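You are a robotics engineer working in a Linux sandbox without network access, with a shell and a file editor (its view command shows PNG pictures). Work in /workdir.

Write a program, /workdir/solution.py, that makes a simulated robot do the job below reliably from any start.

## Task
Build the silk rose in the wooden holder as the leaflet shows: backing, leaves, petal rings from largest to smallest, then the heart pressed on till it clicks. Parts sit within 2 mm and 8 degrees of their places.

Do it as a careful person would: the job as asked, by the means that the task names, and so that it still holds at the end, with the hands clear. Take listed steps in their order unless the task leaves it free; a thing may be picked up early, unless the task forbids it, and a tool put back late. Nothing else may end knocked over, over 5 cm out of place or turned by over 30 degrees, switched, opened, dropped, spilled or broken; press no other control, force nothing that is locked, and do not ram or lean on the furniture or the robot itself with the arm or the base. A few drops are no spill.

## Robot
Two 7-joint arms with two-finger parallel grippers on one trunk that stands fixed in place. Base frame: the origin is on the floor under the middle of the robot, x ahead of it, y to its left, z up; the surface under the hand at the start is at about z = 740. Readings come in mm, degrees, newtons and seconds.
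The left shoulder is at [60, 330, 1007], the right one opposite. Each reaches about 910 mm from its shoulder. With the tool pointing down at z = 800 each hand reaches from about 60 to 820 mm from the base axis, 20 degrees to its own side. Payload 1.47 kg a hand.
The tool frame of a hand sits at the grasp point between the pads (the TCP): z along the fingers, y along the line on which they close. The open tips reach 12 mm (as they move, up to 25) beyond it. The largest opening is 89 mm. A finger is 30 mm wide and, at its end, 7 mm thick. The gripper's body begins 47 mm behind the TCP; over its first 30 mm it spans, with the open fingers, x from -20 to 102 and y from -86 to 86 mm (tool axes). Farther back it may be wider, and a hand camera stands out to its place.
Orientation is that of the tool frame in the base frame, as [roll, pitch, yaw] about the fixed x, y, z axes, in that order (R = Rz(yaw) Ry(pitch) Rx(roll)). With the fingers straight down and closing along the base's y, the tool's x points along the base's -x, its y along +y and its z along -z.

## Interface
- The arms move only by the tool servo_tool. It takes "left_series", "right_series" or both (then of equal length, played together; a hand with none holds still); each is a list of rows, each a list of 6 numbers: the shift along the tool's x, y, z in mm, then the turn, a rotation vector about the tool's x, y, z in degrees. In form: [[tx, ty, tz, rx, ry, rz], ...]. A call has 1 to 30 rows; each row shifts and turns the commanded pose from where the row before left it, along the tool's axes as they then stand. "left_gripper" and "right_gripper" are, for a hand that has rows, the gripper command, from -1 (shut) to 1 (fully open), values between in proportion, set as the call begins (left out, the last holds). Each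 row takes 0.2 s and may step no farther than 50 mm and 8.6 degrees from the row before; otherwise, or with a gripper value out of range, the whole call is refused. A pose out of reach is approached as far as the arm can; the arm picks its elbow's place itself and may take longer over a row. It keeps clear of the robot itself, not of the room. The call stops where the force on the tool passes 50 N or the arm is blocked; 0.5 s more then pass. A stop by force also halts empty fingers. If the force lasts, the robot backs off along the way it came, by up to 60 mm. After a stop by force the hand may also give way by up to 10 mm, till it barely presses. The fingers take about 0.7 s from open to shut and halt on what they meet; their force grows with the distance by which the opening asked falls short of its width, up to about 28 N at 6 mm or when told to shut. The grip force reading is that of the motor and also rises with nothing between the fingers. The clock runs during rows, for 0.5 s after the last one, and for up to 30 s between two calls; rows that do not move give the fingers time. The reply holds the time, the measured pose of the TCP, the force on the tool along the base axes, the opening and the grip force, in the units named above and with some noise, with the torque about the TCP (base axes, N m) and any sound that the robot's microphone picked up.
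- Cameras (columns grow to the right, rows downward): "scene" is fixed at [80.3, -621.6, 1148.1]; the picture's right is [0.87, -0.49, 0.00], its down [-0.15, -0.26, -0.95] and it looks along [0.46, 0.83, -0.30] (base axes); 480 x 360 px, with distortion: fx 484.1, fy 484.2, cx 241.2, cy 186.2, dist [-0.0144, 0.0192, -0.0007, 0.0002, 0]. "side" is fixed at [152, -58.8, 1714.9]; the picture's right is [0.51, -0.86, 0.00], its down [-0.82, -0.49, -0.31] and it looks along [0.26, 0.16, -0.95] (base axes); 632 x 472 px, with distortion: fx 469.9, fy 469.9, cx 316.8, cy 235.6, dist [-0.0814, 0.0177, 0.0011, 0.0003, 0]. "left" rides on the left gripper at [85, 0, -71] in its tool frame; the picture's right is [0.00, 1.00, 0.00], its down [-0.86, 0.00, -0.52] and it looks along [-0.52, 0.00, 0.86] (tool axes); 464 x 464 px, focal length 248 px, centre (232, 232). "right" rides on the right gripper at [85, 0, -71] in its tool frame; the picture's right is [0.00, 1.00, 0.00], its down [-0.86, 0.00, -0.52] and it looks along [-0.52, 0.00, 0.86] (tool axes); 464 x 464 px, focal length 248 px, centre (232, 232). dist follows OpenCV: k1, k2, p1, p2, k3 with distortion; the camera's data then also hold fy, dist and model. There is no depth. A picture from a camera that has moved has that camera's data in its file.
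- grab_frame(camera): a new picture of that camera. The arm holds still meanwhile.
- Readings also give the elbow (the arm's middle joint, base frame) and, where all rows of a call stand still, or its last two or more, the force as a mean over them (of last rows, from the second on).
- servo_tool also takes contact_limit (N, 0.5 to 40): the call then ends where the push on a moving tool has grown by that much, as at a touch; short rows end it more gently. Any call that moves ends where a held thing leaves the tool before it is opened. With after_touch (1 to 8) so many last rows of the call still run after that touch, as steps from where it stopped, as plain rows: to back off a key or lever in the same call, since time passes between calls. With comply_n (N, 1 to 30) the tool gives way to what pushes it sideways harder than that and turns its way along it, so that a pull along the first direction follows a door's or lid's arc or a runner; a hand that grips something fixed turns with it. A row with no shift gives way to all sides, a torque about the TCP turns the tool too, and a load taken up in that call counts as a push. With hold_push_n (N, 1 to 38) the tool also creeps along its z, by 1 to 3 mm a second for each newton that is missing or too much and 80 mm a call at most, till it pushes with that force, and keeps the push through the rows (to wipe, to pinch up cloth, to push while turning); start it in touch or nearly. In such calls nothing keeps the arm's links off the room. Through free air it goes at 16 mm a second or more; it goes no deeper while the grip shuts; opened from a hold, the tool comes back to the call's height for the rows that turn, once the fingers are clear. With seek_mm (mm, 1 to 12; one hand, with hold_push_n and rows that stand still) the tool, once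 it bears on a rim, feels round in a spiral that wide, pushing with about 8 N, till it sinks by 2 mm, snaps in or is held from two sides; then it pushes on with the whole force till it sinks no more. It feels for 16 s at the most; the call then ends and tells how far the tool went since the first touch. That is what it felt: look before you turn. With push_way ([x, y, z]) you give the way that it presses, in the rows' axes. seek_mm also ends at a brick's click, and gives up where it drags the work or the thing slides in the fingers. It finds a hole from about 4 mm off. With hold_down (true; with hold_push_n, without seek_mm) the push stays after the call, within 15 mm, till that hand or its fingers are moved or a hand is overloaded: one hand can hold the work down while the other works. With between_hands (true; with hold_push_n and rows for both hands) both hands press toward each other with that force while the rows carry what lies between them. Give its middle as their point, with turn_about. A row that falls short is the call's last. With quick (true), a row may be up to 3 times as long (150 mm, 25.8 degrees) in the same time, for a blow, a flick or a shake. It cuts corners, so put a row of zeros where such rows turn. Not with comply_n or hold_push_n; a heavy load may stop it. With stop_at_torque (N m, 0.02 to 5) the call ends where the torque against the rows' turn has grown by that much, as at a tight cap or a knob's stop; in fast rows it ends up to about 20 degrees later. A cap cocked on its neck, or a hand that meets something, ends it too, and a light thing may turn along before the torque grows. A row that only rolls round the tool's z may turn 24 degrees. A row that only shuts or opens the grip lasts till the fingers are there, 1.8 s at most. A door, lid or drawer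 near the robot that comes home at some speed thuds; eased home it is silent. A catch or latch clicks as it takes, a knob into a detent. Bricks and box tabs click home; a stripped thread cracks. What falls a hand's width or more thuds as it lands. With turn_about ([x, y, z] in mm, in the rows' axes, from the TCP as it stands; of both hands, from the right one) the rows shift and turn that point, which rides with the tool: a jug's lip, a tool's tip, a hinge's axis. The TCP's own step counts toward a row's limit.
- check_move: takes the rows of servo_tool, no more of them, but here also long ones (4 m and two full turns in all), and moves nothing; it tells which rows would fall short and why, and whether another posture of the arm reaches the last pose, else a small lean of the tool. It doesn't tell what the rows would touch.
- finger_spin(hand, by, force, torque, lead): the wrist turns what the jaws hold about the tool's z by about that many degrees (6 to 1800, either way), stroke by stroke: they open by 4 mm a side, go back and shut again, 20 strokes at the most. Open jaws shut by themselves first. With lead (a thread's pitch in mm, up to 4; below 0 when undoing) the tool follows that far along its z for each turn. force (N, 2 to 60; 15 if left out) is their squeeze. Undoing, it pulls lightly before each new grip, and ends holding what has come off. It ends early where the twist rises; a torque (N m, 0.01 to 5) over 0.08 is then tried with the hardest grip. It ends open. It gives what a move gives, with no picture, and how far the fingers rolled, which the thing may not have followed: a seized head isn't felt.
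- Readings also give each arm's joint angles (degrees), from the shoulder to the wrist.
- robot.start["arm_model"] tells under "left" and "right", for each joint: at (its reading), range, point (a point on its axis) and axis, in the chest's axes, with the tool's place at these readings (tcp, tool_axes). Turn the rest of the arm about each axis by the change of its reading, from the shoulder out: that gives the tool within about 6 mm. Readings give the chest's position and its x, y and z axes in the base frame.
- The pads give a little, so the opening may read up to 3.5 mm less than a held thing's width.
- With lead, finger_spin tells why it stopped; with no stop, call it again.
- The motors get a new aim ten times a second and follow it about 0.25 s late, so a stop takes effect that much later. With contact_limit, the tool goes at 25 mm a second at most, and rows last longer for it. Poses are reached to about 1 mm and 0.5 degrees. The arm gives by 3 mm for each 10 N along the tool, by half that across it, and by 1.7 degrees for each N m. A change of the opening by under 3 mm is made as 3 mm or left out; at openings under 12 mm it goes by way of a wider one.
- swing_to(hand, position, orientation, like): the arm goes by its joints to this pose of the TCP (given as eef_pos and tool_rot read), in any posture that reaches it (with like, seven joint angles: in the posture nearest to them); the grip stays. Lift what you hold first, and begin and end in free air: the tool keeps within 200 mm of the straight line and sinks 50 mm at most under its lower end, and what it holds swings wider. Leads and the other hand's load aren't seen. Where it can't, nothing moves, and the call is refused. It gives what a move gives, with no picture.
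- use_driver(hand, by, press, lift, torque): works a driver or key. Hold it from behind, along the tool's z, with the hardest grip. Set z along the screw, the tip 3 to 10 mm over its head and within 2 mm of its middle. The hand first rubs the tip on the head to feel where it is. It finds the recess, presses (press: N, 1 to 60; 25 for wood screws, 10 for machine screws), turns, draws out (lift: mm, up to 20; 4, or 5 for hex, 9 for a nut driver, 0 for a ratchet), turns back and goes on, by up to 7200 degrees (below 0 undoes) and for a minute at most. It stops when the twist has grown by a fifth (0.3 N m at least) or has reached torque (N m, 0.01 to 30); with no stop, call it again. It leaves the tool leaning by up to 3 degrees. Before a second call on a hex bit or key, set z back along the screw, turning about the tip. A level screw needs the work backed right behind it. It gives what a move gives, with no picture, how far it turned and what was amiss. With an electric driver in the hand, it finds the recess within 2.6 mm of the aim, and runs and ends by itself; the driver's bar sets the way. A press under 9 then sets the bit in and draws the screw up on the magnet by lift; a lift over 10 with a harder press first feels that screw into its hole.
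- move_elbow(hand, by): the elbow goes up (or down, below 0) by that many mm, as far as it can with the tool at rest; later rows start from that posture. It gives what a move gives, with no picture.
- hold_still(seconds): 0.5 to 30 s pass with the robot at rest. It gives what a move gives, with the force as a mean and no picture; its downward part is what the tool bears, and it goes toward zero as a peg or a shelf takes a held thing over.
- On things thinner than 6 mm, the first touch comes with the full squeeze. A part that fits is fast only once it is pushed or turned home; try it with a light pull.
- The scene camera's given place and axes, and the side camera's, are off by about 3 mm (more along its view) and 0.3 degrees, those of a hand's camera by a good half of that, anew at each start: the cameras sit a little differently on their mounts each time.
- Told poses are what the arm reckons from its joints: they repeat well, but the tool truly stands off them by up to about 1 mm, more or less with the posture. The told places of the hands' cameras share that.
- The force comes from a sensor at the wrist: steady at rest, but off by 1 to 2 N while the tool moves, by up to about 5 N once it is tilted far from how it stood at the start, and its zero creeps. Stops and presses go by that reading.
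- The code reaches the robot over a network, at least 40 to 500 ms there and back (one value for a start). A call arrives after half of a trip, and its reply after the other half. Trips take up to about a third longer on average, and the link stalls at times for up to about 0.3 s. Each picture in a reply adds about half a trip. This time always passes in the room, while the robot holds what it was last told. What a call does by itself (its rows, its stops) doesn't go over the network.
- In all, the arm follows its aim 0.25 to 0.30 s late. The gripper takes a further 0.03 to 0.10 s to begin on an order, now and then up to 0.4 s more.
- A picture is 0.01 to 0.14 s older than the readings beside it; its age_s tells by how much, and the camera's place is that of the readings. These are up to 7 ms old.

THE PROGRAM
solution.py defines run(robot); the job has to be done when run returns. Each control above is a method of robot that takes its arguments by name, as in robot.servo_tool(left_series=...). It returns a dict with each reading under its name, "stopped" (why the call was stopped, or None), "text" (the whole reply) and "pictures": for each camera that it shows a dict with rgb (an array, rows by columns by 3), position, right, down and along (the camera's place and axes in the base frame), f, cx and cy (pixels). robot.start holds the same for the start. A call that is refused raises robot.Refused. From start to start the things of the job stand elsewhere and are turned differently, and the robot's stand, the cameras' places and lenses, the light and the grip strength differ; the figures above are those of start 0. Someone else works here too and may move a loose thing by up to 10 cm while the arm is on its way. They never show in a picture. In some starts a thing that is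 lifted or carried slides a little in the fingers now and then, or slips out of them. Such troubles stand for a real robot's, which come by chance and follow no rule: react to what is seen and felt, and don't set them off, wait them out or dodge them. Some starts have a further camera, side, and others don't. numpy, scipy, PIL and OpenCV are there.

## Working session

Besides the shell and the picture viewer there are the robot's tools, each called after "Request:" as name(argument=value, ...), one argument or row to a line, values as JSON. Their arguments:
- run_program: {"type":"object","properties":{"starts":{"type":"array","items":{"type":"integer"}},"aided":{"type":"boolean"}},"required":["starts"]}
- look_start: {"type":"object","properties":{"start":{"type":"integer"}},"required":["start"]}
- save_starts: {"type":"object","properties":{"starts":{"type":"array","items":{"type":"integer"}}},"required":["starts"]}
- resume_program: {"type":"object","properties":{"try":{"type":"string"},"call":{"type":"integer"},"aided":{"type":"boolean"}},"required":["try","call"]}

Start 0 reads:
time: 0.0
left_eef_pos: [452.1, 278.7, 1013.1]
left_tool_rot: [-179.9, 0.0, 179.9]
left_force: [0.0, 0.0, 0.0]
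left_torque: [0.0, 0.0, 0.0]
left_opening: 88.9
left_finger_force: 0.0
left_joint angles: [74.9, -31.6, -55.4, 124.3, -26.3, 76.5, -149.6]
left_elbow: [68.1, 465.1, 1272.0]
right_eef_pos: [434.0, -161.0, 1068.0]
right_tool_rot: [179.9, 0.1, 180.0]
right_force: [0.0, 0.0, 0.0]
right_torque: [0.0, 0.0, 0.0]
right_opening: 88.9
right_finger_force: 0.0
right_joint angles: [85.2, -23.2, -50.0, 113.9, -17.8, 81.8, -139.9]
right_elbow: [92.9, -418.2, 1290.0]
chest position: [0.0, -0.1, 1007.1]
chest axes: [[1.0, 0.0004, 0.0], [-0.0004, 1.0, 0.0], [0.0, 0.0, 1.0]]
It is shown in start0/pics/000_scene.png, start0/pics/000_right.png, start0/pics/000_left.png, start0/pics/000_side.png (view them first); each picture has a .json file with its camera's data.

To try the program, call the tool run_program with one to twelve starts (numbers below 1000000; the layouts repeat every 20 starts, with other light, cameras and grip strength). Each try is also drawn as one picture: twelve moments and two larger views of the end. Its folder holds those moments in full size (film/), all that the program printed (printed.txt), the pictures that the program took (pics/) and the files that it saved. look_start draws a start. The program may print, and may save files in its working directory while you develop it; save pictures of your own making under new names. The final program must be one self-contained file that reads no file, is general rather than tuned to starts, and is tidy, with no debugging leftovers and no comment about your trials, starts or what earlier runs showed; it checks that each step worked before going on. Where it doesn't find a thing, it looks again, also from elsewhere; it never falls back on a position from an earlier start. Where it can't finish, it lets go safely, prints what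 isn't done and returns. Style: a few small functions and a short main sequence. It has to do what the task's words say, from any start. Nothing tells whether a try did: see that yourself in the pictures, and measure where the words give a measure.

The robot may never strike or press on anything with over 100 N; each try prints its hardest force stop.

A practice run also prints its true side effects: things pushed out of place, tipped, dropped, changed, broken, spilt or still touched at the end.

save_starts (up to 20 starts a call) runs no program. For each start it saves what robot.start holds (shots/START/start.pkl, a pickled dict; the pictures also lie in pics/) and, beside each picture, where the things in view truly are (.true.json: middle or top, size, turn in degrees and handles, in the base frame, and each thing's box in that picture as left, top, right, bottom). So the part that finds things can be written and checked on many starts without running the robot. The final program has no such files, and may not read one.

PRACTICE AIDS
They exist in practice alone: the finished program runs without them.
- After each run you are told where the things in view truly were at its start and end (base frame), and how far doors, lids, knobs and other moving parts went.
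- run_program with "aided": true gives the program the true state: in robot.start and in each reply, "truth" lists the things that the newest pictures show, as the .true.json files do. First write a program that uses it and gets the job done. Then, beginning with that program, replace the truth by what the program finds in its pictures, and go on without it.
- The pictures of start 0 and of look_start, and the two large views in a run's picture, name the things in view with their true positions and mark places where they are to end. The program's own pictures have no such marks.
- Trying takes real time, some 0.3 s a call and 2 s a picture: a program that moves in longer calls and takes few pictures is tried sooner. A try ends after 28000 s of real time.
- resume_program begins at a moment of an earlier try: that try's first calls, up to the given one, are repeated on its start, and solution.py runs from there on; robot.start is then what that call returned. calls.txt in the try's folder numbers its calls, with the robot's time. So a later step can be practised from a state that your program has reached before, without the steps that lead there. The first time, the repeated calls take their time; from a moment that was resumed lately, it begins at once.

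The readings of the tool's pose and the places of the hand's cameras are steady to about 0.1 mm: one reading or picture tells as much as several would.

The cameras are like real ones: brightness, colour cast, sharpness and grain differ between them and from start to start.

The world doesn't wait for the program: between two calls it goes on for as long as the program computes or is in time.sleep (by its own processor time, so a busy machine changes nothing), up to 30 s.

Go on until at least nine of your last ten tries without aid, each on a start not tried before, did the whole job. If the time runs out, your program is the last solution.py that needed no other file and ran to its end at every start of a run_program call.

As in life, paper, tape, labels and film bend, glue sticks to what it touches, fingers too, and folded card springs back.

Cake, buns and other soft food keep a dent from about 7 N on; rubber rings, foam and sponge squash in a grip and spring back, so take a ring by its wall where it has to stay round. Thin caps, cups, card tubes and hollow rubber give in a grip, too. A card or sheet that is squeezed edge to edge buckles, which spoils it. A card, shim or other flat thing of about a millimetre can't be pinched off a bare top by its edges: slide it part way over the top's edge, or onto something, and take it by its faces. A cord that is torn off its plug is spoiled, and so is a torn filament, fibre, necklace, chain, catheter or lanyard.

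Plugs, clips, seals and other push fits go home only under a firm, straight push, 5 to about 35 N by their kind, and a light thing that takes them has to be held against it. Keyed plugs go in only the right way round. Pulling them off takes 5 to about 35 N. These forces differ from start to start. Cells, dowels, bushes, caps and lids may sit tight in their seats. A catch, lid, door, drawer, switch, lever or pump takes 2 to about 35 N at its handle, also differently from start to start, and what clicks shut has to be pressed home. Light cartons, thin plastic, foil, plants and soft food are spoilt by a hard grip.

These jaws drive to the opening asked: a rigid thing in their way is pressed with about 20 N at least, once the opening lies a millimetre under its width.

```bash
cd /workdir; ls -laR . | head -50; for f in start0/pics/*.json; do echo $f; cat $f; echo; done; nproc; free -g
```

```text
.:
total 16
drwxr-xr-x  4 agent agent 4096 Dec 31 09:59 .
drwxr-xr-x 22 root  root  4096 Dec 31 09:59 ..
drwxr-xr-x  2 agent agent 4096 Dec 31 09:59 pics
drwxr-xr-x  3 agent agent 4096 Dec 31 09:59 start0

./pics:
total 8
drwxr-xr-x 2 agent agent 4096 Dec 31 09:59 .
drwxr-xr-x 4 agent agent 4096 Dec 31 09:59 ..

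./start0:
total 12
drwxr-xr-x 3 agent agent 4096 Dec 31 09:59 .
drwxr-xr-x 4 agent agent 4096 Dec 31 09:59 ..
drwxr-xr-x 2 agent agent 4096 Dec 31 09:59 pics

./start0/pics:
total 1248
drwxr-xr-x 2 agent agent   4096 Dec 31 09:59 .
drwxr-xr-x 3 agent agent   4096 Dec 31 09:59 ..
-rw-r--r-- 1 agent agent    191 Jan  1  1970 000_left.json
-rw-r--r-- 1 agent agent 249364 Jan  1  1970 000_left.png
-rw-r--r-- 1 agent agent    192 Jan  1  1970 000_right.json
-rw-r--r-- 1 agent agent 280037 Jan  1  1970 000_right.png
-rw-r--r-- 1 agent agent    275 Jan  1  1970 000_scene.json
-rw-r--r-- 1 agent agent 281071 Jan  1  1970 000_scene.png
-rw-r--r-- 1 agent agent    274 Jan  1  1970 000_side.json
-rw-r--r-- 1 agent agent 437330 Jan  1  1970 000_side.png
start0/pics/000_left.json
{"position": [367.6, 278.5, 1082.9], "right": [0.0033, 1.0, -0.0], "down": [0.8562, -0.0028, 0.5166], "along": [0.5166, -0.0017, -0.8562], "f": 247.6, "cx": 232.0, "cy": 232.0, "age_s": 0.03}
start0/pics/000_right.json
{"position": [348.5, -161.4, 1138.8], "right": [0.0006, 1.0, 0.003], "down": [0.8549, -0.0021, 0.5187], "along": [0.5187, 0.0022, -0.8549], "f": 247.6, "cx": 232.0, "cy": 232.0, "age_s": 0.04}
start0/pics/000_scene.json
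{"position": [80.3, -621.6, 1148.1], "right": [0.8735, -0.4869, 0.0], "down": [-0.1463, -0.2624, -0.9538], "along": [0.4644, 0.8331, -0.3005], "f": 484.1, "cx": 241.2, "cy": 186.2, "fy": 484.2, "dist": [-0.0144, 0.0192, -0.0007, 0.0002, 0], "model": "radial", "age_s": 0.039}
start0/pics/000_side.json
{"position": [152.0, -58.8, 1714.9], "right": [0.5096, -0.8604, 0.0], "down": [-0.8193, -0.4852, -0.3055], "along": [0.2629, 0.1557, -0.9522], "f": 469.9, "cx": 316.8, "cy": 235.6, "fy": 469.9, "dist": [-0.0814, 0.0177, 0.0011, 0.0003, 0], "model": "radial", "age_s": 0.043}
2
               total        used        free      shared  buff/cache   available
Mem:               3           0           3           0           0           3
Swap:              0           0           0
```

View /workdir/start0/pics/000_scene.png

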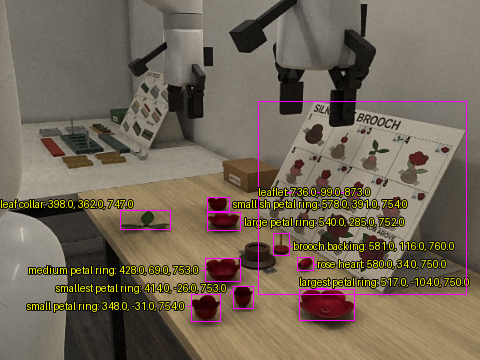

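View /workdir/start0/pics/000_right.png

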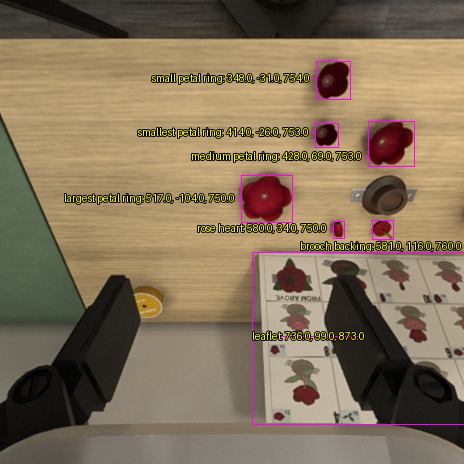

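View /workdir/start0/pics/000_left.png

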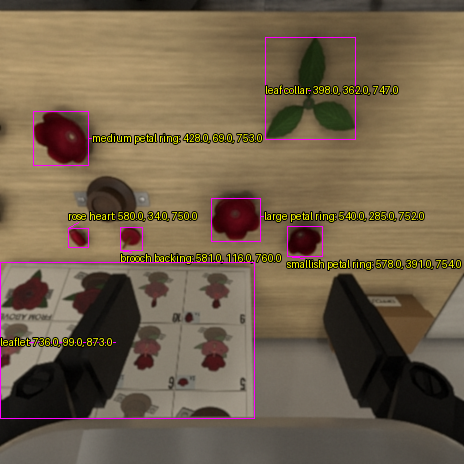

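View /workdir/start0/pics/000_side.png

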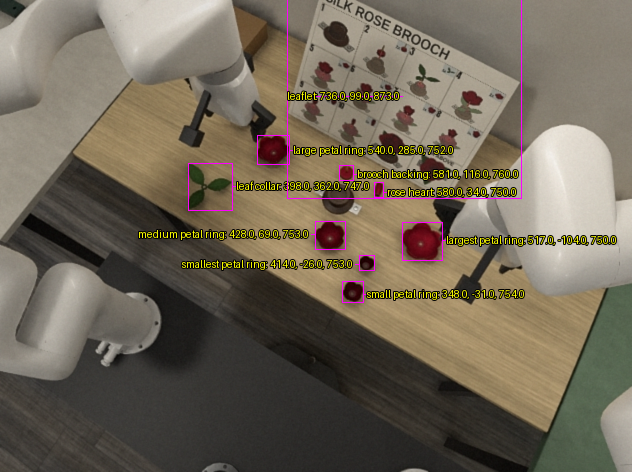

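Request:
save_starts(
  starts=[0,1,2,3,4,5,6,7,8,9,10,11,12,13,14,15,16,17,18,19],
)

```text
shots/0: start.pkl, pics/000_scene.true.json, pics/000_right.true.json, pics/000_left.true.json, pics/000_side.true.json
shots/1: start.pkl, pics/000_scene.true.json, pics/000_right.true.json, pics/000_left.true.json, pics/000_side.true.json
shots/2: start.pkl, pics/000_scene.true.json, pics/000_right.true.json, pics/000_left.true.json, pics/000_side.true.json
shots/3: start.pkl, pics/000_scene.true.json, pics/000_right.true.json, pics/000_left.true.json, pics/000_side.true.json
shots/4: start.pkl, pics/000_scene.true.json, pics/000_right.true.json, pics/000_left.true.json, pics/000_side.true.json
shots/5: start.pkl, pics/000_scene.true.json, pics/000_right.true.json, pics/000_left.true.json, pics/000_side.true.json
shots/6: start.pkl, pics/000_scene.true.json, pics/000_right.true.json, pics/000_left.true.json, pics/000_side.true.json
shots/7: start.pkl, pics/000_scene.true.json, pics/000_right.true.json, pics/000_left.true.json, pics/000_side.true.json
shots/8: start.pkl, pics/000_scene.true.json, pics/000_right.true.json, pics/000_left.true.json, pics/000_side.true.json
shots/9: start.pkl, pics/000_scene.true.json, pics/000_right.true.json, pics/000_left.true.json, pics/000_side.true.json
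shots/10: start.pkl, pics/000_scene.true.json, pics/000_right.true.json, pics/000_left.true.json, pics/000_side.true.json
shots/11: start.pkl, pics/000_scene.true.json, pics/000_right.true.json, pics/000_left.true.json, pics/000_side.true.json
shots/12: start.pkl, pics/000_scene.true.json, pics/000_right.true.json, pics/000_left.true.json, pics/000_side.true.json
shots/13: start.pkl, pics/000_scene.true.json, pics/000_right.true.json, pics/000_left.true.json, pics/000_side.true.json
shots/14: start.pkl, pics/000_scene.true.json, pics/000_right.true.json, pics/000_left.true.json, pics/000_side.true.json
shots/15: start.pkl, pics/000_scene.true.json, pics/000_right.true.json, pics/000_left.true.json, pics/000_side.true.json
shots/16: start.pkl, pics/000_scene.true.json, pics/000_right.true.json, pics/000_left.true.json, pics/000_side.true.json
shots/17: start.pkl, pics/000_scene.true.json, pics/000_right.true.json, pics/000_left.true.json, pics/000_side.true.json
shots/18: start.pkl, pics/000_scene.true.json, pics/000_right.true.json, pics/000_left.true.json, pics/000_side.true.json
shots/19: start.pkl, pics/000_scene.true.json, pics/000_right.true.json, pics/000_left.true.json, pics/000_side.true.json
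```

```bash
cd /workdir; ls -R shots/0; cat shots/0/pics/000_side.true.json; echo; python3 -c "
import pickle
s=pickle.load(open('shots/0/start.pkl','rb'))
for k,v in s.items():
    if k=='pictures':
        for c,p in v.items(): print(c,{a:(b if a!='rgb' else b.shape) for a,b in p.items()})
    else: print(k,repr(v))
"; python3 -c "import cv2,scipy,numpy,sys;print(cv2.__version__,scipy.__version__,numpy.__version__,sys.version)"; pip list 2>/dev/null
```

```text
shots/0:
pics
start.pkl

shots/0/pics:
000_left.json
000_left.png
000_left.true.json
000_right.json
000_right.png
000_right.true.json
000_scene.json
000_scene.png
000_scene.true.json
000_side.json
000_side.png
000_side.true.json
{"time_s": 0.0, "things": [{"name": "brooch backing", "centre": [581.0, 116.0, 760.0], "size": [32.0, 32.0, 40.0], "yaw": -103.0, "tilt": 0, "foot_top_z": [740.0, 779.0], "box": [339, 165, 353, 180]}, {"name": "leaf collar", "centre": [398.0, 362.0, 747.0], "size": [112.0, 98.0, 15.0], "yaw": 36.0, "tilt": 0, "foot_top_z": [740.0, 755.0], "box": [188, 163, 232, 210]}, {"name": "largest petal ring", "centre": [517.0, -104.0, 750.0], "size": [86.0, 83.0, 19.0], "yaw": -103.0, "tilt": 0, "foot_top_z": [740.0, 759.0], "box": [402, 222, 442, 260]}, {"name": "large petal ring", "centre": [540.0, 285.0, 752.0], "size": [73.0, 74.0, 23.0], "yaw": 175.0, "tilt": 0, "foot_top_z": [740.0, 763.0], "box": [257, 135, 289, 164]}, {"name": "medium petal ring", "centre": [428.0, 69.0, 753.0], "size": [63.0, 63.0, 26.0], "yaw": 155.0, "tilt": 0, "foot_top_z": [740.0, 766.0], "box": [315, 221, 345, 249]}, {"name": "smallish petal ring", "centre": [578.0, 391.0, 754.0], "size": [51.0, 53.0, 28.0], "yaw": 70.0, "tilt": 0, "foot_top_z": [740.0, 768.0]}, {"name": "small petal ring", "centre": [348.0, -31.0,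 754.0], "size": [43.0, 43.0, 28.0], "yaw": -145.0, "tilt": 0, "foot_top_z": [740.0, 768.0], "box": [342, 281, 363, 302]}, {"name": "smallest petal ring", "centre": [414.0, -26.0, 753.0], "size": [33.0, 33.0, 27.0], "yaw": -165.0, "tilt": 0, "foot_top_z": [740.0, 767.0], "box": [359, 255, 374, 270]}, {"name": "rose heart", "centre": [580.0, 34.0, 750.0], "size": [20.0, 20.0, 32.0], "yaw": 18.0, "tilt": 92, "foot_top_z": [739.0, 761.0], "box": [374, 182, 383, 197]}, {"name": "leaflet", "centre": [736.0, 99.0, 873.0], "size": [420.0, 193.0, 265.0], "yaw": -91.0, "tilt": 0, "foot_top_z": [740.0, 1005.0], "box": [287, -10, 521, 198]}]}
stopped None
text 'time: 0.0\nleft_eef_pos: [452.1, 278.7, 1013.1]\nleft_tool_rot: [-179.9, 0.0, 179.9]\nleft_force: [0.0, 0.0, 0.0]\nleft_torque: [0.0, 0.0, 0.0]\nleft_opening: 88.9\nleft_finger_force: 0.0\nleft_joint angles: [74.9, -31.6, -55.4, 124.3, -26.3, 76.5, -149.6]\nleft_elbow: [68.1, 465.1, 1272.0]\nright_eef_pos: [434.0, -161.0, 1068.0]\nright_tool_rot: [179.9, 0.1, 180.0]\nright_force: [0.0, 0.0, 0.0]\nright_torque: [0.0, 0.0, 0.0]\nright_opening: 88.9\nright_finger_force: 0.0\nright_joint angles: [85.2, -23.2, -50.0, 113.9, -17.8, 81.8, -139.9]\nright_elbow: [92.9, -418.2, 1290.0]\nchest position: [0.0, -0.1, 1007.1]\nchest axes: [[1.0, 0.0004, 0.0], [-0.0004, 1.0, 0.0], [0.0, 0.0, 1.0]]'
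time 0.0
left_eef_pos [452.1, 278.7, 1013.1]
left_tool_rot [-179.9, 0.0, 179.9]
left_force [0.0, 0.0, 0.0]
left_torque [0.0, 0.0, 0.0]
left_opening 88.9
left_finger_force 0.0
left_joint angles [74.9, -31.6, -55.4, 124.3, -26.3, 76.5, -149.6]
left_elbow [68.1, 465.1, 1272.0]
right_eef_pos [434.0, -161.0, 1068.0]
right_tool_rot [179.9, 0.1, 180.0]
right_force [0.0, 0.0, 0.0]
right_torque [0.0, 0.0, 0.0]
right_opening 88.9
right_finger_force 0.0
right_joint angles [85.2, -23.2, -50.0, 113.9, -17.8, 81.8, -139.9]
right_elbow [92.9, -418.2, 1290.0]
chest position [0.0, -0.1, 1007.1]
chest axes [[1.0, 0.0004, 0.0], [-0.0004, 1.0, 0.0], [0.0, 0.0, 1.0]]
scene {'position': array([  80.3, -621.6, 1148.1]), 'right': array([ 0.8735, -0.4869,  0.    ]), 'down': array([-0.1463, -0.2624, -0.9538]), 'along': array([ 0.4644,  0.8331, -0.3005]), 'f': 484.1, 'cx': 241.2, 'cy': 186.2, 'fy': 484.2, 'dist': array([-0.0144,  0.0192, -0.0007,  0.0002,  0.    ]), 'model': 'radial', 'age_s': 0.039, 'rgb': (360, 480, 3)}
right {'position': array([ 348.5, -161.4, 1138.8]), 'right': array([6.e-04, 1.e+00, 3.e-03]), 'down': array([ 0.8549, -0.0021,  0.5187]), 'along': array([ 0.5187,  0.0022, -0.8549]), 'f': 247.6, 'cx': 232.0, 'cy': 232.0, 'age_s': 0.04, 'rgb': (464, 464, 3)}
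left {'position': array([ 367.6,  278.5, 1082.9]), 'right': array([ 0.0033,  1.    , -0.    ]), 'down': array([ 0.8562, -0.0028,  0.5166]), 'along': array([ 0.5166, -0.0017, -0.8562]), 'f': 247.6, 'cx': 232.0, 'cy': 232.0, 'age_s': 0.03, 'rgb': (464, 464, 3)}
side {'position': array([ 152. ,  -58.8, 1714.9]), 'right': array([ 0.5096, -0.8604,  0.    ]), 'down': array([-0.8193, -0.4852, -0.3055]), 'along': array([ 0.2629,  0.1557, -0.9522]), 'f': 469.9, 'cx': 316.8, 'cy': 235.6, 'fy': 469.9, 'dist': array([-0.0814,  0.0177,  0.0011,  0.0003,  0.    ]), 'model': 'radial', 'age_s': 0.043, 'rgb': (472, 632, 3)}
arm_model {'left': {'at': [74.87, -31.61, -55.38, 124.29, -26.29, 76.45, -149.65], 'range': [[-175.0, 175.0], [-116.0, 118.0], [-175.0, 175.0], [-3.0, 181.0], [-175.0, 175.0], [-95.0, 178.0], [-175.0, 175.0]], 'point': [[60.0, 330.0, 0.0], [60.0, 330.0, 0.0], [19.9, 478.3, 249.5], [68.3, 465.0, 265.2], [386.6, 317.4, 252.6], [386.6, 317.4, 252.6], [452.1, 278.7, 155.7]], 'axis': [[0.0, 0.0, -1.0], [0.9653, 0.261, 0.0], [0.1368, -0.506, -0.8516], [0.3656, 0.8248, -0.4314], [-0.8377, 0.4936, 0.2337], [0.5074, 0.8617, -0.0009], [0.0, 0.0011, 1.0]], 'slides': [False, False, False, False, False, False, False], 'tcp': [452.1, 278.5, 5.9], 'tool_axes': [[-1.0, 0.0025, 0.0], [0.0025, 1.0, -0.0011], [0.0, -0.0011, -1.0]]}, 'right': {'at': [85.16, -23.24, -49.98, 113.88, -17.78, 81.78, -139.88], 'range': [[-175.0, 175.0], [-116.0, 118.0], [-175.0, 175.0], [-3.0, 181.0], [-175.0, 175.0], [-95.0, 178.0], [-175.0, 175.0]], 'point': [[60.0, -330.0, 0.0], [60.0, -330.0, 0.0], [50.2, -445.2, 269.2], [92.9, -417.7, 282.5], [375.3, -210.4, 307.7], [375.3, -210.4, 307.7], [433.6, -161.3, 210.9]], 'axis': [[0.0, 0.0, 1.0], [-0.9964, 0.0844, 0.0], [-0.0333, -0.3932, 0.9189], [-0.5814, 0.7555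, 0.3022], [0.7569, 0.6384, -0.14], [-0.6448, 0.7644, -0.0002], [0.0025, 0.0019, -1.0]], 'slides': [False, False, False, False, False, False, False], 'tcp': [434.0, -161.0, 61.1], 'tool_axes': [[-1.0, -0.0004, -0.0025], [-0.0004, 1.0, 0.0019], [0.0025, 0.0019, -1.0]]}}
4.12.0 1.16.1 2.3.5 3.13.15 (main, Aug  5 2026, 12:25:43) [GCC 15.3.0]
```

```bash
cd /workdir; python3 -c "
import pickle,json,glob
for i in range(20):
    s=pickle.load(open(f'shots/{i}/start.pkl','rb'))
    th={}
    for f in glob.glob(f'shots/{i}/pics/*.true.json'):
        for t in json.load(open(f))['things']: th[t['name']]=t
    print('== start',i,list(s['pictures']),s['left_eef_pos'],s['right_eef_pos'],s['chest position'], s['pictures']['left']['f'],s['pictures']['left']['rgb'].shape, s['pictures']['scene']['position'])
    for n,t in th.items(): print('   ',n,t['centre'],t['size'],t['yaw'],t['tilt'],t['foot_top_z'])
"
```

```text
== start 0 ['scene', 'right', 'left', 'side'] [452.1, 278.7, 1013.1] [434.0, -161.0, 1068.0] [0.0, -0.1, 1007.1] 247.6 (464, 464, 3) [  80.3 -621.6 1148.1]
    brooch backing [581.0, 116.0, 760.0] [32.0, 32.0, 40.0] -103.0 0 [740.0, 779.0]
    leaf collar [398.0, 362.0, 747.0] [112.0, 98.0, 15.0] 36.0 0 [740.0, 755.0]
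    largest petal ring [517.0, -104.0, 750.0] [86.0, 83.0, 19.0] -103.0 0 [740.0, 759.0]
    large petal ring [540.0, 285.0, 752.0] [73.0, 74.0, 23.0] 175.0 0 [740.0, 763.0]
    medium petal ring [428.0, 69.0, 753.0] [63.0, 63.0, 26.0] 155.0 0 [740.0, 766.0]
    smallish petal ring [578.0, 391.0, 754.0] [51.0, 53.0, 28.0] 70.0 0 [740.0, 768.0]
    small petal ring [348.0, -31.0, 754.0] [43.0, 43.0, 28.0] -145.0 0 [740.0, 768.0]
    smallest petal ring [414.0, -26.0, 753.0] [33.0, 33.0, 27.0] -165.0 0 [740.0, 767.0]
    rose heart [580.0, 34.0, 750.0] [20.0, 20.0, 32.0] 18.0 92 [739.0, 761.0]
    leaflet [736.0, 99.0, 873.0] [420.0, 193.0, 265.0] -91.0 0 [740.0, 1005.0]
== start 1 ['scene', 'right', 'left', 'side'] [457.1, 74.8, 985.7] [371.3, -277.4, 1089.9] [0.0, 0.2, 1007.0] 247.6 (464, 464, 3) [  90.  -838.7 1071.7]
    brooch backing [599.0, 121.0, 760.0] [32.0, 32.0, 40.0] 177.0 0 [740.0, 779.0]
    leaf collar [420.0, 317.0, 747.0] [112.0, 98.0, 15.0] -77.0 0 [740.0, 755.0]
    largest petal ring [545.0, -334.0, 750.0] [86.0, 83.0, 19.0] -51.0 0 [740.0, 759.0]
    large petal ring [415.0, 89.0, 752.0] [73.0, 74.0, 23.0] 132.0 0 [740.0, 763.0]
    medium petal ring [428.0, -261.0, 753.0] [63.0, 63.0, 26.0] 93.0 0 [740.0, 766.0]
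    smallish petal ring [634.0, 311.0, 754.0] [51.0, 53.0, 28.0] -115.0 0 [740.0, 768.0]
    small petal ring [584.0, -86.0, 754.0] [43.0, 43.0, 28.0] 23.0 0 [740.0, 768.0]
    smallest petal ring [353.0, -75.0, 753.0] [33.0, 33.0, 27.0] -53.0 0 [740.0, 767.0]
    rose heart [571.0, 60.0, 750.0] [20.0, 20.0, 32.0] -151.0 92 [739.0, 761.0]
    leaflet [746.0, 10.0, 873.0] [420.0, 193.0, 265.0] -89.0 0 [740.0, 1005.0]
== start 2 ['scene', 'right', 'left', 'side'] [442.7, 135.2, 1046.2] [470.4, -259.1, 1026.2] [0.2, 0.1, 1007.0] 247.6 (464, 464, 3) [   0.  1168.9 1425.8]
    brooch backing [337.0, 117.0, 760.0] [32.0, 32.0, 40.0] -171.0 0 [740.0, 779.0]
    leaf collar [433.0, 331.0, 747.0] [112.0, 98.0, 15.0] 21.0 0 [740.0, 755.0]
    largest petal ring [624.0, -265.0, 750.0] [86.0, 83.0, 19.0] -124.0 0 [740.0, 759.0]
    large petal ring [558.0, 177.0, 752.0] [73.0, 74.0, 23.0] -11.0 0 [740.0, 763.0]
    medium petal ring [507.0, -171.0, 753.0] [63.0, 63.0, 26.0] -120.0 0 [740.0, 766.0]
    smallish petal ring [591.0, 305.0, 754.0] [51.0, 53.0, 28.0] -81.0 0 [740.0, 768.0]
    small petal ring [357.0, -79.0, 754.0] [43.0, 43.0, 28.0] 34.0 0 [740.0, 768.0]
    smallest petal ring [397.0, 24.0, 753.0] [33.0, 33.0, 27.0] -151.0 0 [740.0, 767.0]
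    rose heart [466.0, 211.0, 750.0] [20.0, 20.0, 32.0] -42.0 92 [739.0, 761.0]
    leaflet [741.0, 50.0, 873.0] [420.0, 193.0, 265.0] -90.0 0 [740.0, 1005.0]
    large yellow ribbon reel [762.0, -400.0, 753.0] [76.0, 76.0, 26.0] -70.0 0 [740.0, 766.0]
== start 3 ['scene', 'right', 'left', 'side'] [488.6, 255.7, 1002.5] [426.8, -179.6, 1059.1] [-0.1, -0.1, 1006.9] 247.6 (464, 464, 3) [ 127.8  874.8 1113.7]
    brooch backing [398.0, 341.0, 760.0] [32.0, 32.0, 40.0] -104.0 0 [740.0, 779.0]
    leaf collar [291.0, 359.0, 747.0] [112.0, 98.0, 15.0] 167.0 0 [740.0, 755.0]
    largest petal ring [322.0, -286.0, 750.0] [86.0, 83.0, 19.0] 177.0 0 [740.0, 759.0]
    large petal ring [435.0, 259.0, 752.0] [73.0, 74.0, 23.0] 1.0 0 [740.0, 763.0]
    medium petal ring [346.0, 114.0, 753.0] [63.0, 63.0, 26.0] 12.0 0 [740.0, 766.0]
    smallish petal ring [444.0, 108.0, 754.0] [51.0, 53.0, 28.0] 17.0 0 [740.0, 768.0]
    small petal ring [469.0, 3.0, 754.0] [43.0, 43.0, 28.0] 174.0 0 [740.0, 768.0]
    smallest petal ring [310.0, 24.0, 753.0] [33.0, 33.0, 27.0] 25.0 0 [740.0, 767.0]
    rose heart [458.0, -56.0, 750.0] [20.0, 20.0, 32.0] 26.0 92 [739.0, 761.0]
    leaflet [628.0, 58.0, 873.0] [420.0, 193.0, 265.0] -94.0 0 [740.0, 1005.0]
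    brown stock box [662.0, 500.0, 769.0] [154.0, 104.0, 58.0] -91.0 0 [740.0, 798.0]
    large yellow ribbon reel [662.0, -400.0, 753.0] [76.0, 76.0, 26.0] -70.0 0 [740.0, 766.0]
== start 4 ['scene', 'right', 'left', 'side'] [462.6, 13.9, 1075.7] [452.5, -454.1, 1039.6] [0.1, 0.1, 1007.1] 247.6 (464, 464, 3) [ 217.8  798.1 1129.5]
    brooch backing [372.0, -132.0, 760.0] [32.0, 32.0, 40.0] -155.0 0 [740.0, 779.0]
    leaf collar [343.0, 189.0, 747.0] [112.0, 98.0, 15.0] 154.0 0 [740.0, 755.0]
    largest petal ring [554.0, -301.0, 750.0] [86.0, 83.0, 19.0] -102.0 0 [740.0, 759.0]
    large petal ring [284.0, 23.0, 752.0] [73.0, 74.0, 23.0] -160.0 0 [740.0, 763.0]
    medium petal ring [362.0, -219.0, 753.0] [63.0, 63.0, 26.0] 102.0 0 [740.0, 766.0]
    smallish petal ring [467.0, 313.0, 754.0] [51.0, 53.0, 28.0] -162.0 0 [740.0, 768.0]
    small petal ring [405.0, -326.0, 754.0] [43.0, 43.0, 28.0] -142.0 0 [740.0, 768.0]
    smallest petal ring [305.0, -325.0, 753.0] [33.0, 33.0, 27.0] 109.0 0 [740.0, 767.0]
    rose heart [435.0, -175.0, 750.0] [20.0, 20.0, 32.0] -137.0 92 [739.0, 761.0]
    leaflet [641.0, 0.0, 873.0] [420.0, 193.0, 265.0] -90.0 0 [740.0, 1005.0]
    large yellow ribbon reel [662.0, -450.0, 753.0] [76.0, 76.0, 26.0] -70.0 0 [740.0, 766.0]
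== start 5 ['scene', 'right', 'left', 'side'] [377.8, 266.6, 1095.3] [442.7, -135.3, 1019.5] [0.1, 0.0, 1006.9] 247.6 (464, 464, 3) [ 117.7  976.4 1250.7]
    brooch backing [470.0, 500.0, 760.0] [32.0, 32.0, 40.0] -134.0 0 [740.0, 779.0]
    leaf collar [364.0, 459.0, 747.0] [112.0, 98.0, 15.0] -68.0 0 [740.0, 755.0]
    largest petal ring [496.0, -163.0, 750.0] [86.0, 83.0, 19.0] -18.0 0 [740.0, 759.0]
    large petal ring [392.0, 194.0, 752.0] [73.0, 74.0, 23.0] 131.0 0 [740.0, 763.0]
    medium petal ring [380.0, -142.0, 753.0] [63.0, 63.0, 26.0] -6.0 0 [740.0, 766.0]
    smallish petal ring [270.0, 247.0, 754.0] [51.0, 53.0, 28.0] 169.0 0 [740.0, 768.0]
    small petal ring [380.0, 36.0, 754.0] [43.0, 43.0, 28.0] -101.0 0 [740.0, 768.0]
    smallest petal ring [266.0, 70.0, 753.0] [33.0, 33.0, 27.0] 101.0 0 [740.0, 767.0]
    rose heart [260.0, 0.0, 750.0] [20.0, 20.0, 32.0] -85.0 92 [739.0, 761.0]
    leaflet [644.0, 133.0, 873.0] [420.0, 193.0, 265.0] -89.0 0 [740.0, 1005.0]
    large yellow ribbon reel [662.0, -350.0, 753.0] [76.0, 76.0, 26.0] -70.0 0 [740.0, 766.0]
== start 6 ['scene', 'right', 'left', 'side'] [429.0, 173.2, 1072.5] [424.8, -183.8, 1054.9] [-0.1, -0.2, 1007.1] 247.6 (464, 464, 3) [  32.9  874.6 1054.3]
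    brooch backing [447.0, -30.0, 760.0] [32.0, 32.0, 40.0] -133.0 0 [740.0, 779.0]
    leaf collar [290.0, 302.0, 747.0] [112.0, 98.0, 15.0] -25.0 0 [740.0, 755.0]
    largest petal ring [432.0, -137.0, 750.0] [86.0, 83.0, 19.0] 138.0 0 [740.0, 759.0]
    large petal ring [389.0, 154.0, 752.0] [73.0, 74.0, 23.0] -16.0 2 [739.0, 765.0]
    medium petal ring [283.0, 70.0, 753.0] [63.0, 63.0, 26.0] 88.0 0 [740.0, 766.0]
    smallish petal ring [460.0, 288.0, 754.0] [51.0, 53.0, 28.0] -145.0 0 [740.0, 768.0]
    small petal ring [501.0, 173.0, 754.0] [43.0, 43.0, 28.0] 76.0 0 [740.0, 768.0]
    smallest petal ring [260.0, 162.0, 753.0] [33.0, 33.0, 27.0] -86.0 0 [740.0, 767.0]
    rose heart [364.0, 3.0, 750.0] [20.0, 20.0, 32.0] 157.0 92 [739.0, 761.0]
    leaflet [641.0, 96.0, 873.0] [420.0, 193.0, 265.0] -90.0 0 [740.0, 1005.0]
    large yellow ribbon reel [662.0, -350.0, 753.0] [76.0, 76.0, 26.0] -70.0 0 [740.0, 766.0]
== start 7 ['scene', 'right', 'left', 'side'] [421.6, 190.7, 1066.8] [404.4, -223.4, 1095.1] [-0.0, 0.1, 1007.0] 247.6 (464, 464, 3) [-107.2 1187.4 1404.1]
    brooch backing [339.0, 187.0, 760.0] [32.0, 32.0, 40.0] -158.0 0 [740.0, 779.0]
    leaf collar [423.0, 339.0, 747.0] [112.0, 98.0, 15.0] -97.0 0 [740.0, 755.0]
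    largest petal ring [406.0, -169.0, 750.0] [86.0, 83.0, 19.0] -9.0 0 [740.0, 759.0]
    large petal ring [446.0, 178.0, 752.0] [73.0, 74.0, 23.0] -39.0 0 [740.0, 763.0]
    medium petal ring [374.0, -13.0, 753.0] [63.0, 63.0, 26.0] -9.0 0 [740.0, 766.0]
    smallish petal ring [503.0, 465.0, 754.0] [51.0, 53.0, 28.0] 78.0 0 [740.0, 768.0]
    small petal ring [512.0, -279.0, 754.0] [43.0, 43.0, 28.0] 49.0 0 [740.0, 768.0]
    smallest petal ring [485.0, -60.0, 753.0] [33.0, 33.0, 27.0] -53.0 0 [740.0, 767.0]
    rose heart [473.0, 86.0, 750.0] [20.0, 20.0, 32.0] 168.0 92 [737.0, 763.0]
    leaflet [695.0, 54.0, 873.0] [420.0, 193.0, 265.0] -90.0 0 [740.0, 1005.0]
== start 8 ['scene', 'right', 'left', 'side'] [413.4, 207.3, 1095.4] [453.8, -91.9, 1026.5] [0.0, 0.0, 1007.0] 247.6 (464, 464, 3) [ 106.4 -762.5 1119.3]
    brooch backing [357.0, 239.0, 760.0] [32.0, 32.0, 40.0] -90.0 0 [740.0, 779.0]
    leaf collar [395.0, 76.0, 747.0] [112.0, 98.0, 15.0] 120.0 0 [740.0, 755.0]
    largest petal ring [488.0, -235.0, 750.0] [86.0, 83.0, 19.0] 41.0 0 [740.0, 759.0]
    large petal ring [523.0, 319.0, 752.0] [73.0, 74.0, 23.0] -104.0 0 [740.0, 763.0]
    medium petal ring [436.0, -117.0, 753.0] [63.0, 63.0, 26.0] -103.0 0 [740.0, 766.0]
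    smallish petal ring [619.0, 425.0, 754.0] [51.0, 53.0, 28.0] -104.0 0 [740.0, 768.0]
    small petal ring [568.0, 125.0, 754.0] [43.0, 43.0, 28.0] -5.0 0 [740.0, 768.0]
    smallest petal ring [362.0, -88.0, 753.0] [33.0, 33.0, 27.0] 68.0 0 [740.0, 767.0]
    rose heart [512.0, 220.0, 750.0] [20.0, 20.0, 32.0] 44.0 92 [739.0, 761.0]
    leaflet [720.0, 137.0, 873.0] [420.0, 193.0, 265.0] -87.0 0 [740.0, 1005.0]
== start 9 ['scene', 'right', 'left', 'side'] [377.7, 103.5, 1062.9] [413.9, -205.4, 1040.1] [0.1, -0.0, 1007.0] 247.6 (464, 464, 3) [ -81.1 1173.  1445.7]
    brooch backing [379.0, -118.0, 760.0] [32.0, 32.0, 40.0] -65.0 0 [740.0, 779.0]
    leaf collar [418.0, 400.0, 747.0] [112.0, 98.0, 15.0] 77.0 0 [740.0, 755.0]
    largest petal ring [646.0, -256.0, 750.0] [86.0, 83.0, 19.0] -80.0 0 [740.0, 759.0]
    large petal ring [344.0, 1.0, 752.0] [73.0, 74.0, 23.0] 83.0 0 [740.0, 763.0]
    medium petal ring [479.0, -227.0, 753.0] [63.0, 63.0, 26.0] 124.0 0 [740.0, 766.0]
    smallish petal ring [473.0, 272.0, 754.0] [51.0, 53.0, 28.0] 8.0 0 [740.0, 768.0]
    small petal ring [496.0, 147.0, 754.0] [43.0, 43.0, 28.0] -157.0 0 [740.0, 768.0]
    smallest petal ring [378.0, -188.0, 753.0] [33.0, 33.0, 27.0] 132.0 0 [740.0, 767.0]
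    rose heart [426.0, 23.0, 750.0] [20.0, 20.0, 32.0] 167.0 92 [739.0, 761.0]
    leaflet [666.0, 48.0, 873.0] [420.0, 193.0, 265.0] -93.0 0 [740.0, 1005.0]
== start 10 ['scene', 'right', 'left', 'side'] [380.6, 91.0, 1094.9] [403.0, -227.9, 1051.9] [0.0, 0.0, 1006.9] 247.6 (464, 464, 3) [ 110.2  808.3 1068.9]
    brooch backing [275.0, 276.0, 760.0] [32.0, 32.0, 40.0] 20.0 0 [740.0, 779.0]
    leaf collar [381.0, 157.0, 747.0] [112.0, 98.0, 15.0] -93.0 0 [740.0, 755.0]
    largest petal ring [388.0, -289.0, 750.0] [86.0, 83.0, 19.0] -5.0 0 [740.0, 759.0]
    large petal ring [332.0, -27.0, 752.0] [73.0, 74.0, 23.0] 146.0 0 [740.0, 763.0]
    medium petal ring [305.0, -165.0, 753.0] [63.0, 63.0, 26.0] -50.0 0 [740.0, 766.0]
    smallish petal ring [522.0, 253.0, 754.0] [51.0, 53.0, 28.0] 138.0 0 [740.0, 768.0]
    small petal ring [467.0, -127.0, 754.0] [43.0, 43.0, 28.0] -72.0 0 [740.0, 768.0]
    smallest petal ring [464.0, -201.0, 753.0] [33.0, 33.0, 27.0] 15.0 0 [740.0, 767.0]
    rose heart [454.0, -11.0, 750.0] [20.0, 20.0, 32.0] -167.0 92 [739.0, 761.0]
    leaflet [649.0, -60.0, 873.0] [420.0, 193.0, 265.0] -90.0 0 [740.0, 1005.0]
== start 11 ['scene', 'right', 'left', 'side'] [417.5, 199.3, 1075.9] [557.1, -275.6, 992.7] [0.1, 0.0, 1007.0] 247.6 (464, 464, 3) [  18.8  879.  1161.5]
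    brooch backing [479.0, -98.0, 760.0] [32.0, 32.0, 40.0] 151.0 0 [740.0, 779.0]
    leaf collar [414.0, 379.0, 747.0] [112.0, 98.0, 15.0] -124.0 0 [740.0, 755.0]
    largest petal ring [518.0, -208.0, 750.0] [86.0, 83.0, 19.0] 140.0 0 [740.0, 759.0]
    large petal ring [396.0, 28.0, 752.0] [73.0, 74.0, 23.0] -95.0 0 [740.0, 763.0]
    medium petal ring [386.0, -210.0, 753.0] [63.0, 63.0, 26.0] -70.0 0 [740.0, 766.0]
    smallish petal ring [367.0, 122.0, 754.0] [51.0, 53.0, 28.0] -49.0 0 [740.0, 768.0]
    small petal ring [365.0, 226.0, 754.0] [43.0, 43.0, 28.0] 0.0 0 [740.0, 768.0]
    smallest petal ring [555.0, 169.0, 753.0] [33.0, 33.0, 27.0] -67.0 0 [740.0, 767.0]
    rose heart [566.0, 103.0, 750.0] [20.0, 20.0, 32.0] -123.0 92 [739.0, 761.0]
    large yellow ribbon reel [762.0, -350.0, 753.0] [76.0, 76.0, 26.0] -70.0 0 [740.0, 766.0]
    leaflet [713.0, 197.0, 873.0] [420.0, 193.0, 265.0] -93.0 0 [740.0, 1005.0]
== start 12 ['scene', 'right', 'left', 'side'] [389.7, -40.5, 1060.1] [413.2, -480.2, 1036.6] [0.0, 0.0, 1007.1] 247.6 (464, 464, 3) [  40.9 -898.1 1136.3]
    brooch backing [489.0, -83.0, 760.0] [32.0, 32.0, 40.0] -118.0 0 [740.0, 779.0]
    leaf collar [372.0, 175.0, 747.0] [112.0, 98.0, 15.0] 159.0 0 [740.0, 755.0]
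    largest petal ring [534.0, -340.0, 750.0] [86.0, 83.0, 19.0] 128.0 0 [740.0, 759.0]
    large petal ring [340.0, -34.0, 752.0] [73.0, 74.0, 23.0] -117.0 0 [740.0, 763.0]
    medium petal ring [365.0, -256.0, 753.0] [63.0, 63.0, 26.0] 44.0 0 [740.0, 766.0]
    smallish petal ring [524.0, 265.0, 754.0] [51.0, 53.0, 28.0] -41.0 0 [740.0, 768.0]
    small petal ring [482.0, -170.0, 754.0] [43.0, 43.0, 28.0] 150.0 0 [740.0, 768.0]
    smallest petal ring [238.0, -209.0, 753.0] [33.0, 33.0, 27.0] -71.0 0 [740.0, 767.0]
    rose heart [312.0, -336.0, 750.0] [20.0, 20.0, 32.0] -104.0 92 [739.0, 761.0]
    leaflet [640.0, -29.0, 873.0] [420.0, 193.0, 265.0] -87.0 0 [740.0, 1005.0]
    large yellow ribbon reel [662.0, -500.0, 753.0] [76.0, 76.0, 26.0] -70.0 0 [740.0, 766.0]
== start 13 ['scene', 'right', 'left', 'side'] [389.5, -41.5, 1095.1] [378.3, -382.5, 1070.3] [0.1, -0.0, 1007.0] 247.6 (464, 464, 3) [  98.5 1077.4 1210.4]
    brooch backing [500.0, -192.0, 760.0] [32.0, 32.0, 40.0] 82.0 0 [740.0, 779.0]
    leaf collar [463.0, 64.0, 747.0] [112.0, 98.0, 15.0] 128.0 0 [740.0, 755.0]
    largest petal ring [468.0, -338.0, 750.0] [86.0, 83.0, 19.0] 116.0 0 [740.0, 759.0]
    large petal ring [429.0, 225.0, 752.0] [73.0, 74.0, 23.0] -118.0 0 [740.0, 763.0]
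    medium petal ring [347.0, -336.0, 753.0] [63.0, 63.0, 26.0] 139.0 0 [740.0, 766.0]
    smallish petal ring [529.0, 213.0, 754.0] [51.0, 53.0, 28.0] 28.0 0 [740.0, 768.0]
    small petal ring [418.0, -128.0, 754.0] [43.0, 43.0, 28.0] 15.0 0 [740.0, 768.0]
    smallest petal ring [349.0, -18.0, 753.0] [33.0, 33.0, 27.0] -70.0 0 [740.0, 767.0]
    rose heart [438.0, -209.0, 750.0] [20.0, 20.0, 32.0] -31.0 92 [739.0, 761.0]
    leaflet [740.0, -62.0, 873.0] [420.0, 193.0, 265.0] -93.0 0 [740.0, 1005.0]
== start 14 ['scene', 'right', 'left', 'side'] [456.1, 191.6, 984.5] [549.5, -326.1, 1005.9] [-0.0, -0.1, 1006.9] 247.6 (464, 464, 3) [ -57.   746.  1209.9]
    brooch backing [316.0, -49.0, 760.0] [32.0, 32.0, 40.0] 146.0 0 [740.0, 779.0]
    leaf collar [311.0, 251.0, 747.0] [112.0, 98.0, 15.0] 108.0 0 [740.0, 755.0]
    largest petal ring [435.0, -163.0, 750.0] [86.0, 83.0, 19.0] -85.0 0 [740.0, 759.0]
    large petal ring [474.0, 198.0, 752.0] [73.0, 74.0, 23.0] 13.0 0 [740.0, 763.0]
    medium petal ring [432.0, -22.0, 753.0] [63.0, 63.0, 26.0] 22.0 0 [740.0, 766.0]
    smallish petal ring [360.0, 81.0, 754.0] [51.0, 53.0, 28.0] -140.0 0 [740.0, 768.0]
    small petal ring [279.0, 92.0, 754.0] [43.0, 43.0, 28.0] 3.0 0 [740.0, 768.0]
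    smallest petal ring [514.0, -259.0, 753.0] [33.0, 33.0, 27.0] 43.0 0 [740.0, 767.0]
    rose heart [304.0, 11.0, 750.0] [20.0, 20.0, 32.0] -88.0 92 [739.0, 761.0]
    leaflet [639.0, 77.0, 873.0] [420.0, 193.0, 265.0] -92.0 0 [740.0, 1005.0]
    large yellow ribbon reel [662.0, -400.0, 753.0] [76.0, 76.0, 26.0] -70.0 0 [740.0, 766.0]
    brown stock box [662.0, 500.0, 769.0] [154.0, 104.0, 58.0] -91.0 0 [740.0, 798.0]
== start 15 ['scene', 'right', 'left', 'side'] [460.6, 51.9, 1013.2] [440.2, -432.4, 1055.2] [0.1, -0.1, 1007.0] 247.6 (464, 464, 3) [ 209.3  786.5 1240.5]
    brooch backing [578.0, -22.0, 760.0] [32.0, 32.0, 40.0] -96.0 0 [740.0, 779.0]
    leaf collar [430.0, 320.0, 747.0] [112.0, 98.0, 15.0] -92.0 0 [740.0, 755.0]
    largest petal ring [565.0, -242.0, 750.0] [86.0, 83.0, 19.0] -1.0 0 [740.0, 759.0]
    large petal ring [450.0, 54.0, 752.0] [73.0, 74.0, 23.0] -114.0 0 [740.0, 763.0]
    medium petal ring [444.0, -94.0, 753.0] [63.0, 63.0, 26.0] -108.0 0 [740.0, 766.0]
    smallish petal ring [343.0, 84.0, 754.0] [51.0, 53.0, 28.0] 79.0 0 [740.0, 768.0]
    small petal ring [384.0, -209.0, 754.0] [43.0, 43.0, 28.0] 54.0 0 [740.0, 768.0]
    smallest petal ring [578.0, -163.0, 753.0] [33.0, 33.0, 27.0] -157.0 0 [740.0, 767.0]
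    rose heart [404.0, -361.0, 750.0] [20.0, 20.0, 32.0] 26.0 92 [739.0, 761.0]
    leaflet [735.0, -12.0, 873.0] [420.0, 193.0, 265.0] -93.0 0 [740.0, 1005.0]
    large yellow ribbon reel [762.0, -450.0, 753.0] [76.0, 76.0, 26.0] -70.0 0 [740.0, 766.0]
== start 16 ['scene', 'right', 'left', 'side'] [396.4, 239.2, 1050.3] [455.3, -82.6, 1045.4] [-0.2, -0.1, 1007.0] 247.6 (464, 464, 3) [ -10.9 1243.4 1280.1]
    brooch backing [350.0, 224.0, 760.0] [32.0, 32.0, 40.0] 158.0 0 [740.0, 779.0]
    leaf collar [390.0, 365.0, 747.0] [112.0, 98.0, 15.0] -93.0 0 [740.0, 755.0]
    largest petal ring [365.0, 7.0, 750.0] [86.0, 83.0, 19.0] 47.0 0 [740.0, 759.0]
    large petal ring [543.0, 445.0, 752.0] [73.0, 74.0, 23.0] -93.0 0 [740.0, 763.0]
    medium petal ring [382.0, -224.0, 753.0] [63.0, 63.0, 26.0] -32.0 0 [740.0, 766.0]
    smallish petal ring [517.0, 186.0, 754.0] [51.0, 53.0, 28.0] -166.0 0 [740.0, 768.0]
    small petal ring [524.0, 98.0, 754.0] [43.0, 43.0, 28.0] 79.0 0 [740.0, 768.0]
    smallest petal ring [382.0, -134.0, 753.0] [33.0, 33.0, 27.0] 38.0 0 [740.0, 767.0]
    rose heart [406.0, 193.0, 750.0] [20.0, 20.0, 32.0] 126.0 92 [739.0, 761.0]
    leaflet [667.0, 31.0, 873.0] [420.0, 193.0, 265.0] -92.0 0 [740.0, 1005.0]
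== start 17 ['scene', 'right', 'left', 'side'] [415.6, 204.1, 1087.3] [430.4, -170.3, 1033.9] [0.2, 0.1, 1006.9] 247.6 (464, 464, 3) [  16.2  906.2 1113.4]
    brooch backing [300.0, 27.0, 760.0] [32.0, 32.0, 40.0] 45.0 0 [740.0, 779.0]
    leaf collar [388.0, 306.0, 747.0] [112.0, 98.0, 15.0] -61.0 0 [740.0, 755.0]
    largest petal ring [336.0, -147.0, 750.0] [86.0, 83.0, 19.0] 24.0 0 [740.0, 759.0]
    large petal ring [294.0, 124.0, 752.0] [73.0, 74.0, 23.0] -26.0 0 [740.0, 763.0]
    medium petal ring [478.0, 22.0, 753.0] [63.0, 63.0, 26.0] 176.0 0 [740.0, 766.0]
    smallish petal ring [349.0, 438.0, 754.0] [51.0, 53.0, 28.0] 151.0 0 [740.0, 768.0]
    small petal ring [488.0, 115.0, 754.0] [43.0, 43.0, 28.0] -162.0 0 [740.0, 768.0]
    smallest petal ring [477.0, -71.0, 753.0] [33.0, 33.0, 27.0] -15.0 0 [740.0, 767.0]
    rose heart [366.0, 22.0, 750.0] [20.0, 20.0, 32.0] -32.0 92 [739.0, 761.0]
    leaflet [632.0, 81.0, 873.0] [420.0, 193.0, 265.0] -89.0 0 [740.0, 1005.0]
    large yellow ribbon reel [662.0, -350.0, 753.0] [76.0, 76.0, 26.0] -70.0 0 [740.0, 766.0]
== start 18 ['scene', 'right', 'left', 'side'] [440.2, 142.7, 1024.8] [417.1, -200.4, 1060.1] [-0.2, 0.0, 1007.0] 247.6 (464, 464, 3) [ 187.1 -734.  1256.5]
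    brooch backing [470.0, -153.0, 760.0] [32.0, 32.0, 40.0] 24.0 0 [740.0, 779.0]
    leaf collar [360.0, 290.0, 747.0] [112.0, 98.0, 15.0] 88.0 0 [740.0, 755.0]
    largest petal ring [462.0, -271.0, 750.0] [86.0, 83.0, 19.0] 83.0 0 [740.0, 759.0]
    large petal ring [593.0, 270.0, 752.0] [73.0, 74.0, 23.0] -121.0 0 [740.0, 763.0]
    medium petal ring [375.0, 151.0, 753.0] [63.0, 63.0, 26.0] 41.0 0 [740.0, 766.0]
    smallish petal ring [495.0, 381.0, 754.0] [51.0, 53.0, 28.0] 29.0 0 [740.0, 768.0]
    small petal ring [545.0, -63.0, 754.0] [43.0, 43.0, 28.0] -163.0 0 [740.0, 768.0]
    smallest petal ring [319.0, -23.0, 753.0] [33.0, 33.0, 27.0] -98.0 0 [740.0, 767.0]
    rose heart [471.0, -38.0, 750.0] [20.0, 20.0, 32.0] 173.0 92 [739.0, 761.0]
    leaflet [695.0, -15.0, 873.0] [420.0, 193.0, 265.0] -90.0 0 [740.0, 1005.0]
== start 19 ['scene', 'right', 'left', 'side'] [462.6, -10.1, 1081.5] [421.4, -376.6, 1047.2] [0.1, 0.0, 1006.9] 247.6 (464, 464, 3) [ -49.2 -834.6 1110.9]
    brooch backing [255.0, -183.0, 760.0] [32.0, 32.0, 40.0] 84.0 0 [740.0, 779.0]
    leaf collar [310.0, 222.0, 747.0] [112.0, 98.0, 15.0] 65.0 0 [740.0, 755.0]
    largest petal ring [373.0, -357.0, 750.0] [86.0, 83.0, 19.0] -170.0 0 [740.0, 759.0]
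    large petal ring [470.0, 142.0, 752.0] [73.0, 74.0, 23.0] -61.0 0 [740.0, 763.0]
    medium petal ring [494.0, -254.0, 753.0] [63.0, 63.0, 26.0] -173.0 0 [740.0, 766.0]
    smallish petal ring [458.0, 357.0, 754.0] [51.0, 53.0, 28.0] 145.0 0 [740.0, 768.0]
    small petal ring [325.0, -36.0, 754.0] [43.0, 43.0, 28.0] 49.0 0 [740.0, 768.0]
    smallest petal ring [275.0, -113.0, 753.0] [33.0, 33.0, 27.0] -154.0 0 [740.0, 767.0]
    rose heart [492.0, 42.0, 750.0] [20.0, 20.0, 32.0] -92.0 92 [739.0, 761.0]
    leaflet [641.0, 0.0, 873.0] [420.0, 193.0, 265.0] -90.0 0 [740.0, 1005.0]
    large yellow ribbon reel [662.0, -450.0, 753.0] [76.0, 76.0, 26.0] -70.0 0 [740.0, 766.0]
```

```bash
cd /workdir; mkdir -p v; python3 -c "
from PIL import Image
for cam in ['side','scene']:
  for k in range(2):
    W=Image.new('RGB',(2000,1200))
    for i in range(10):
        im=Image.open(f'shots/{i+10*k}/pics/000_{cam}.png'); im.thumbnail((500,400)); W.paste(im,((i%4)*500,(i//4)*400))
    W.save(f'v/{cam}{k}.png')
"
```

```text
(no output)
```

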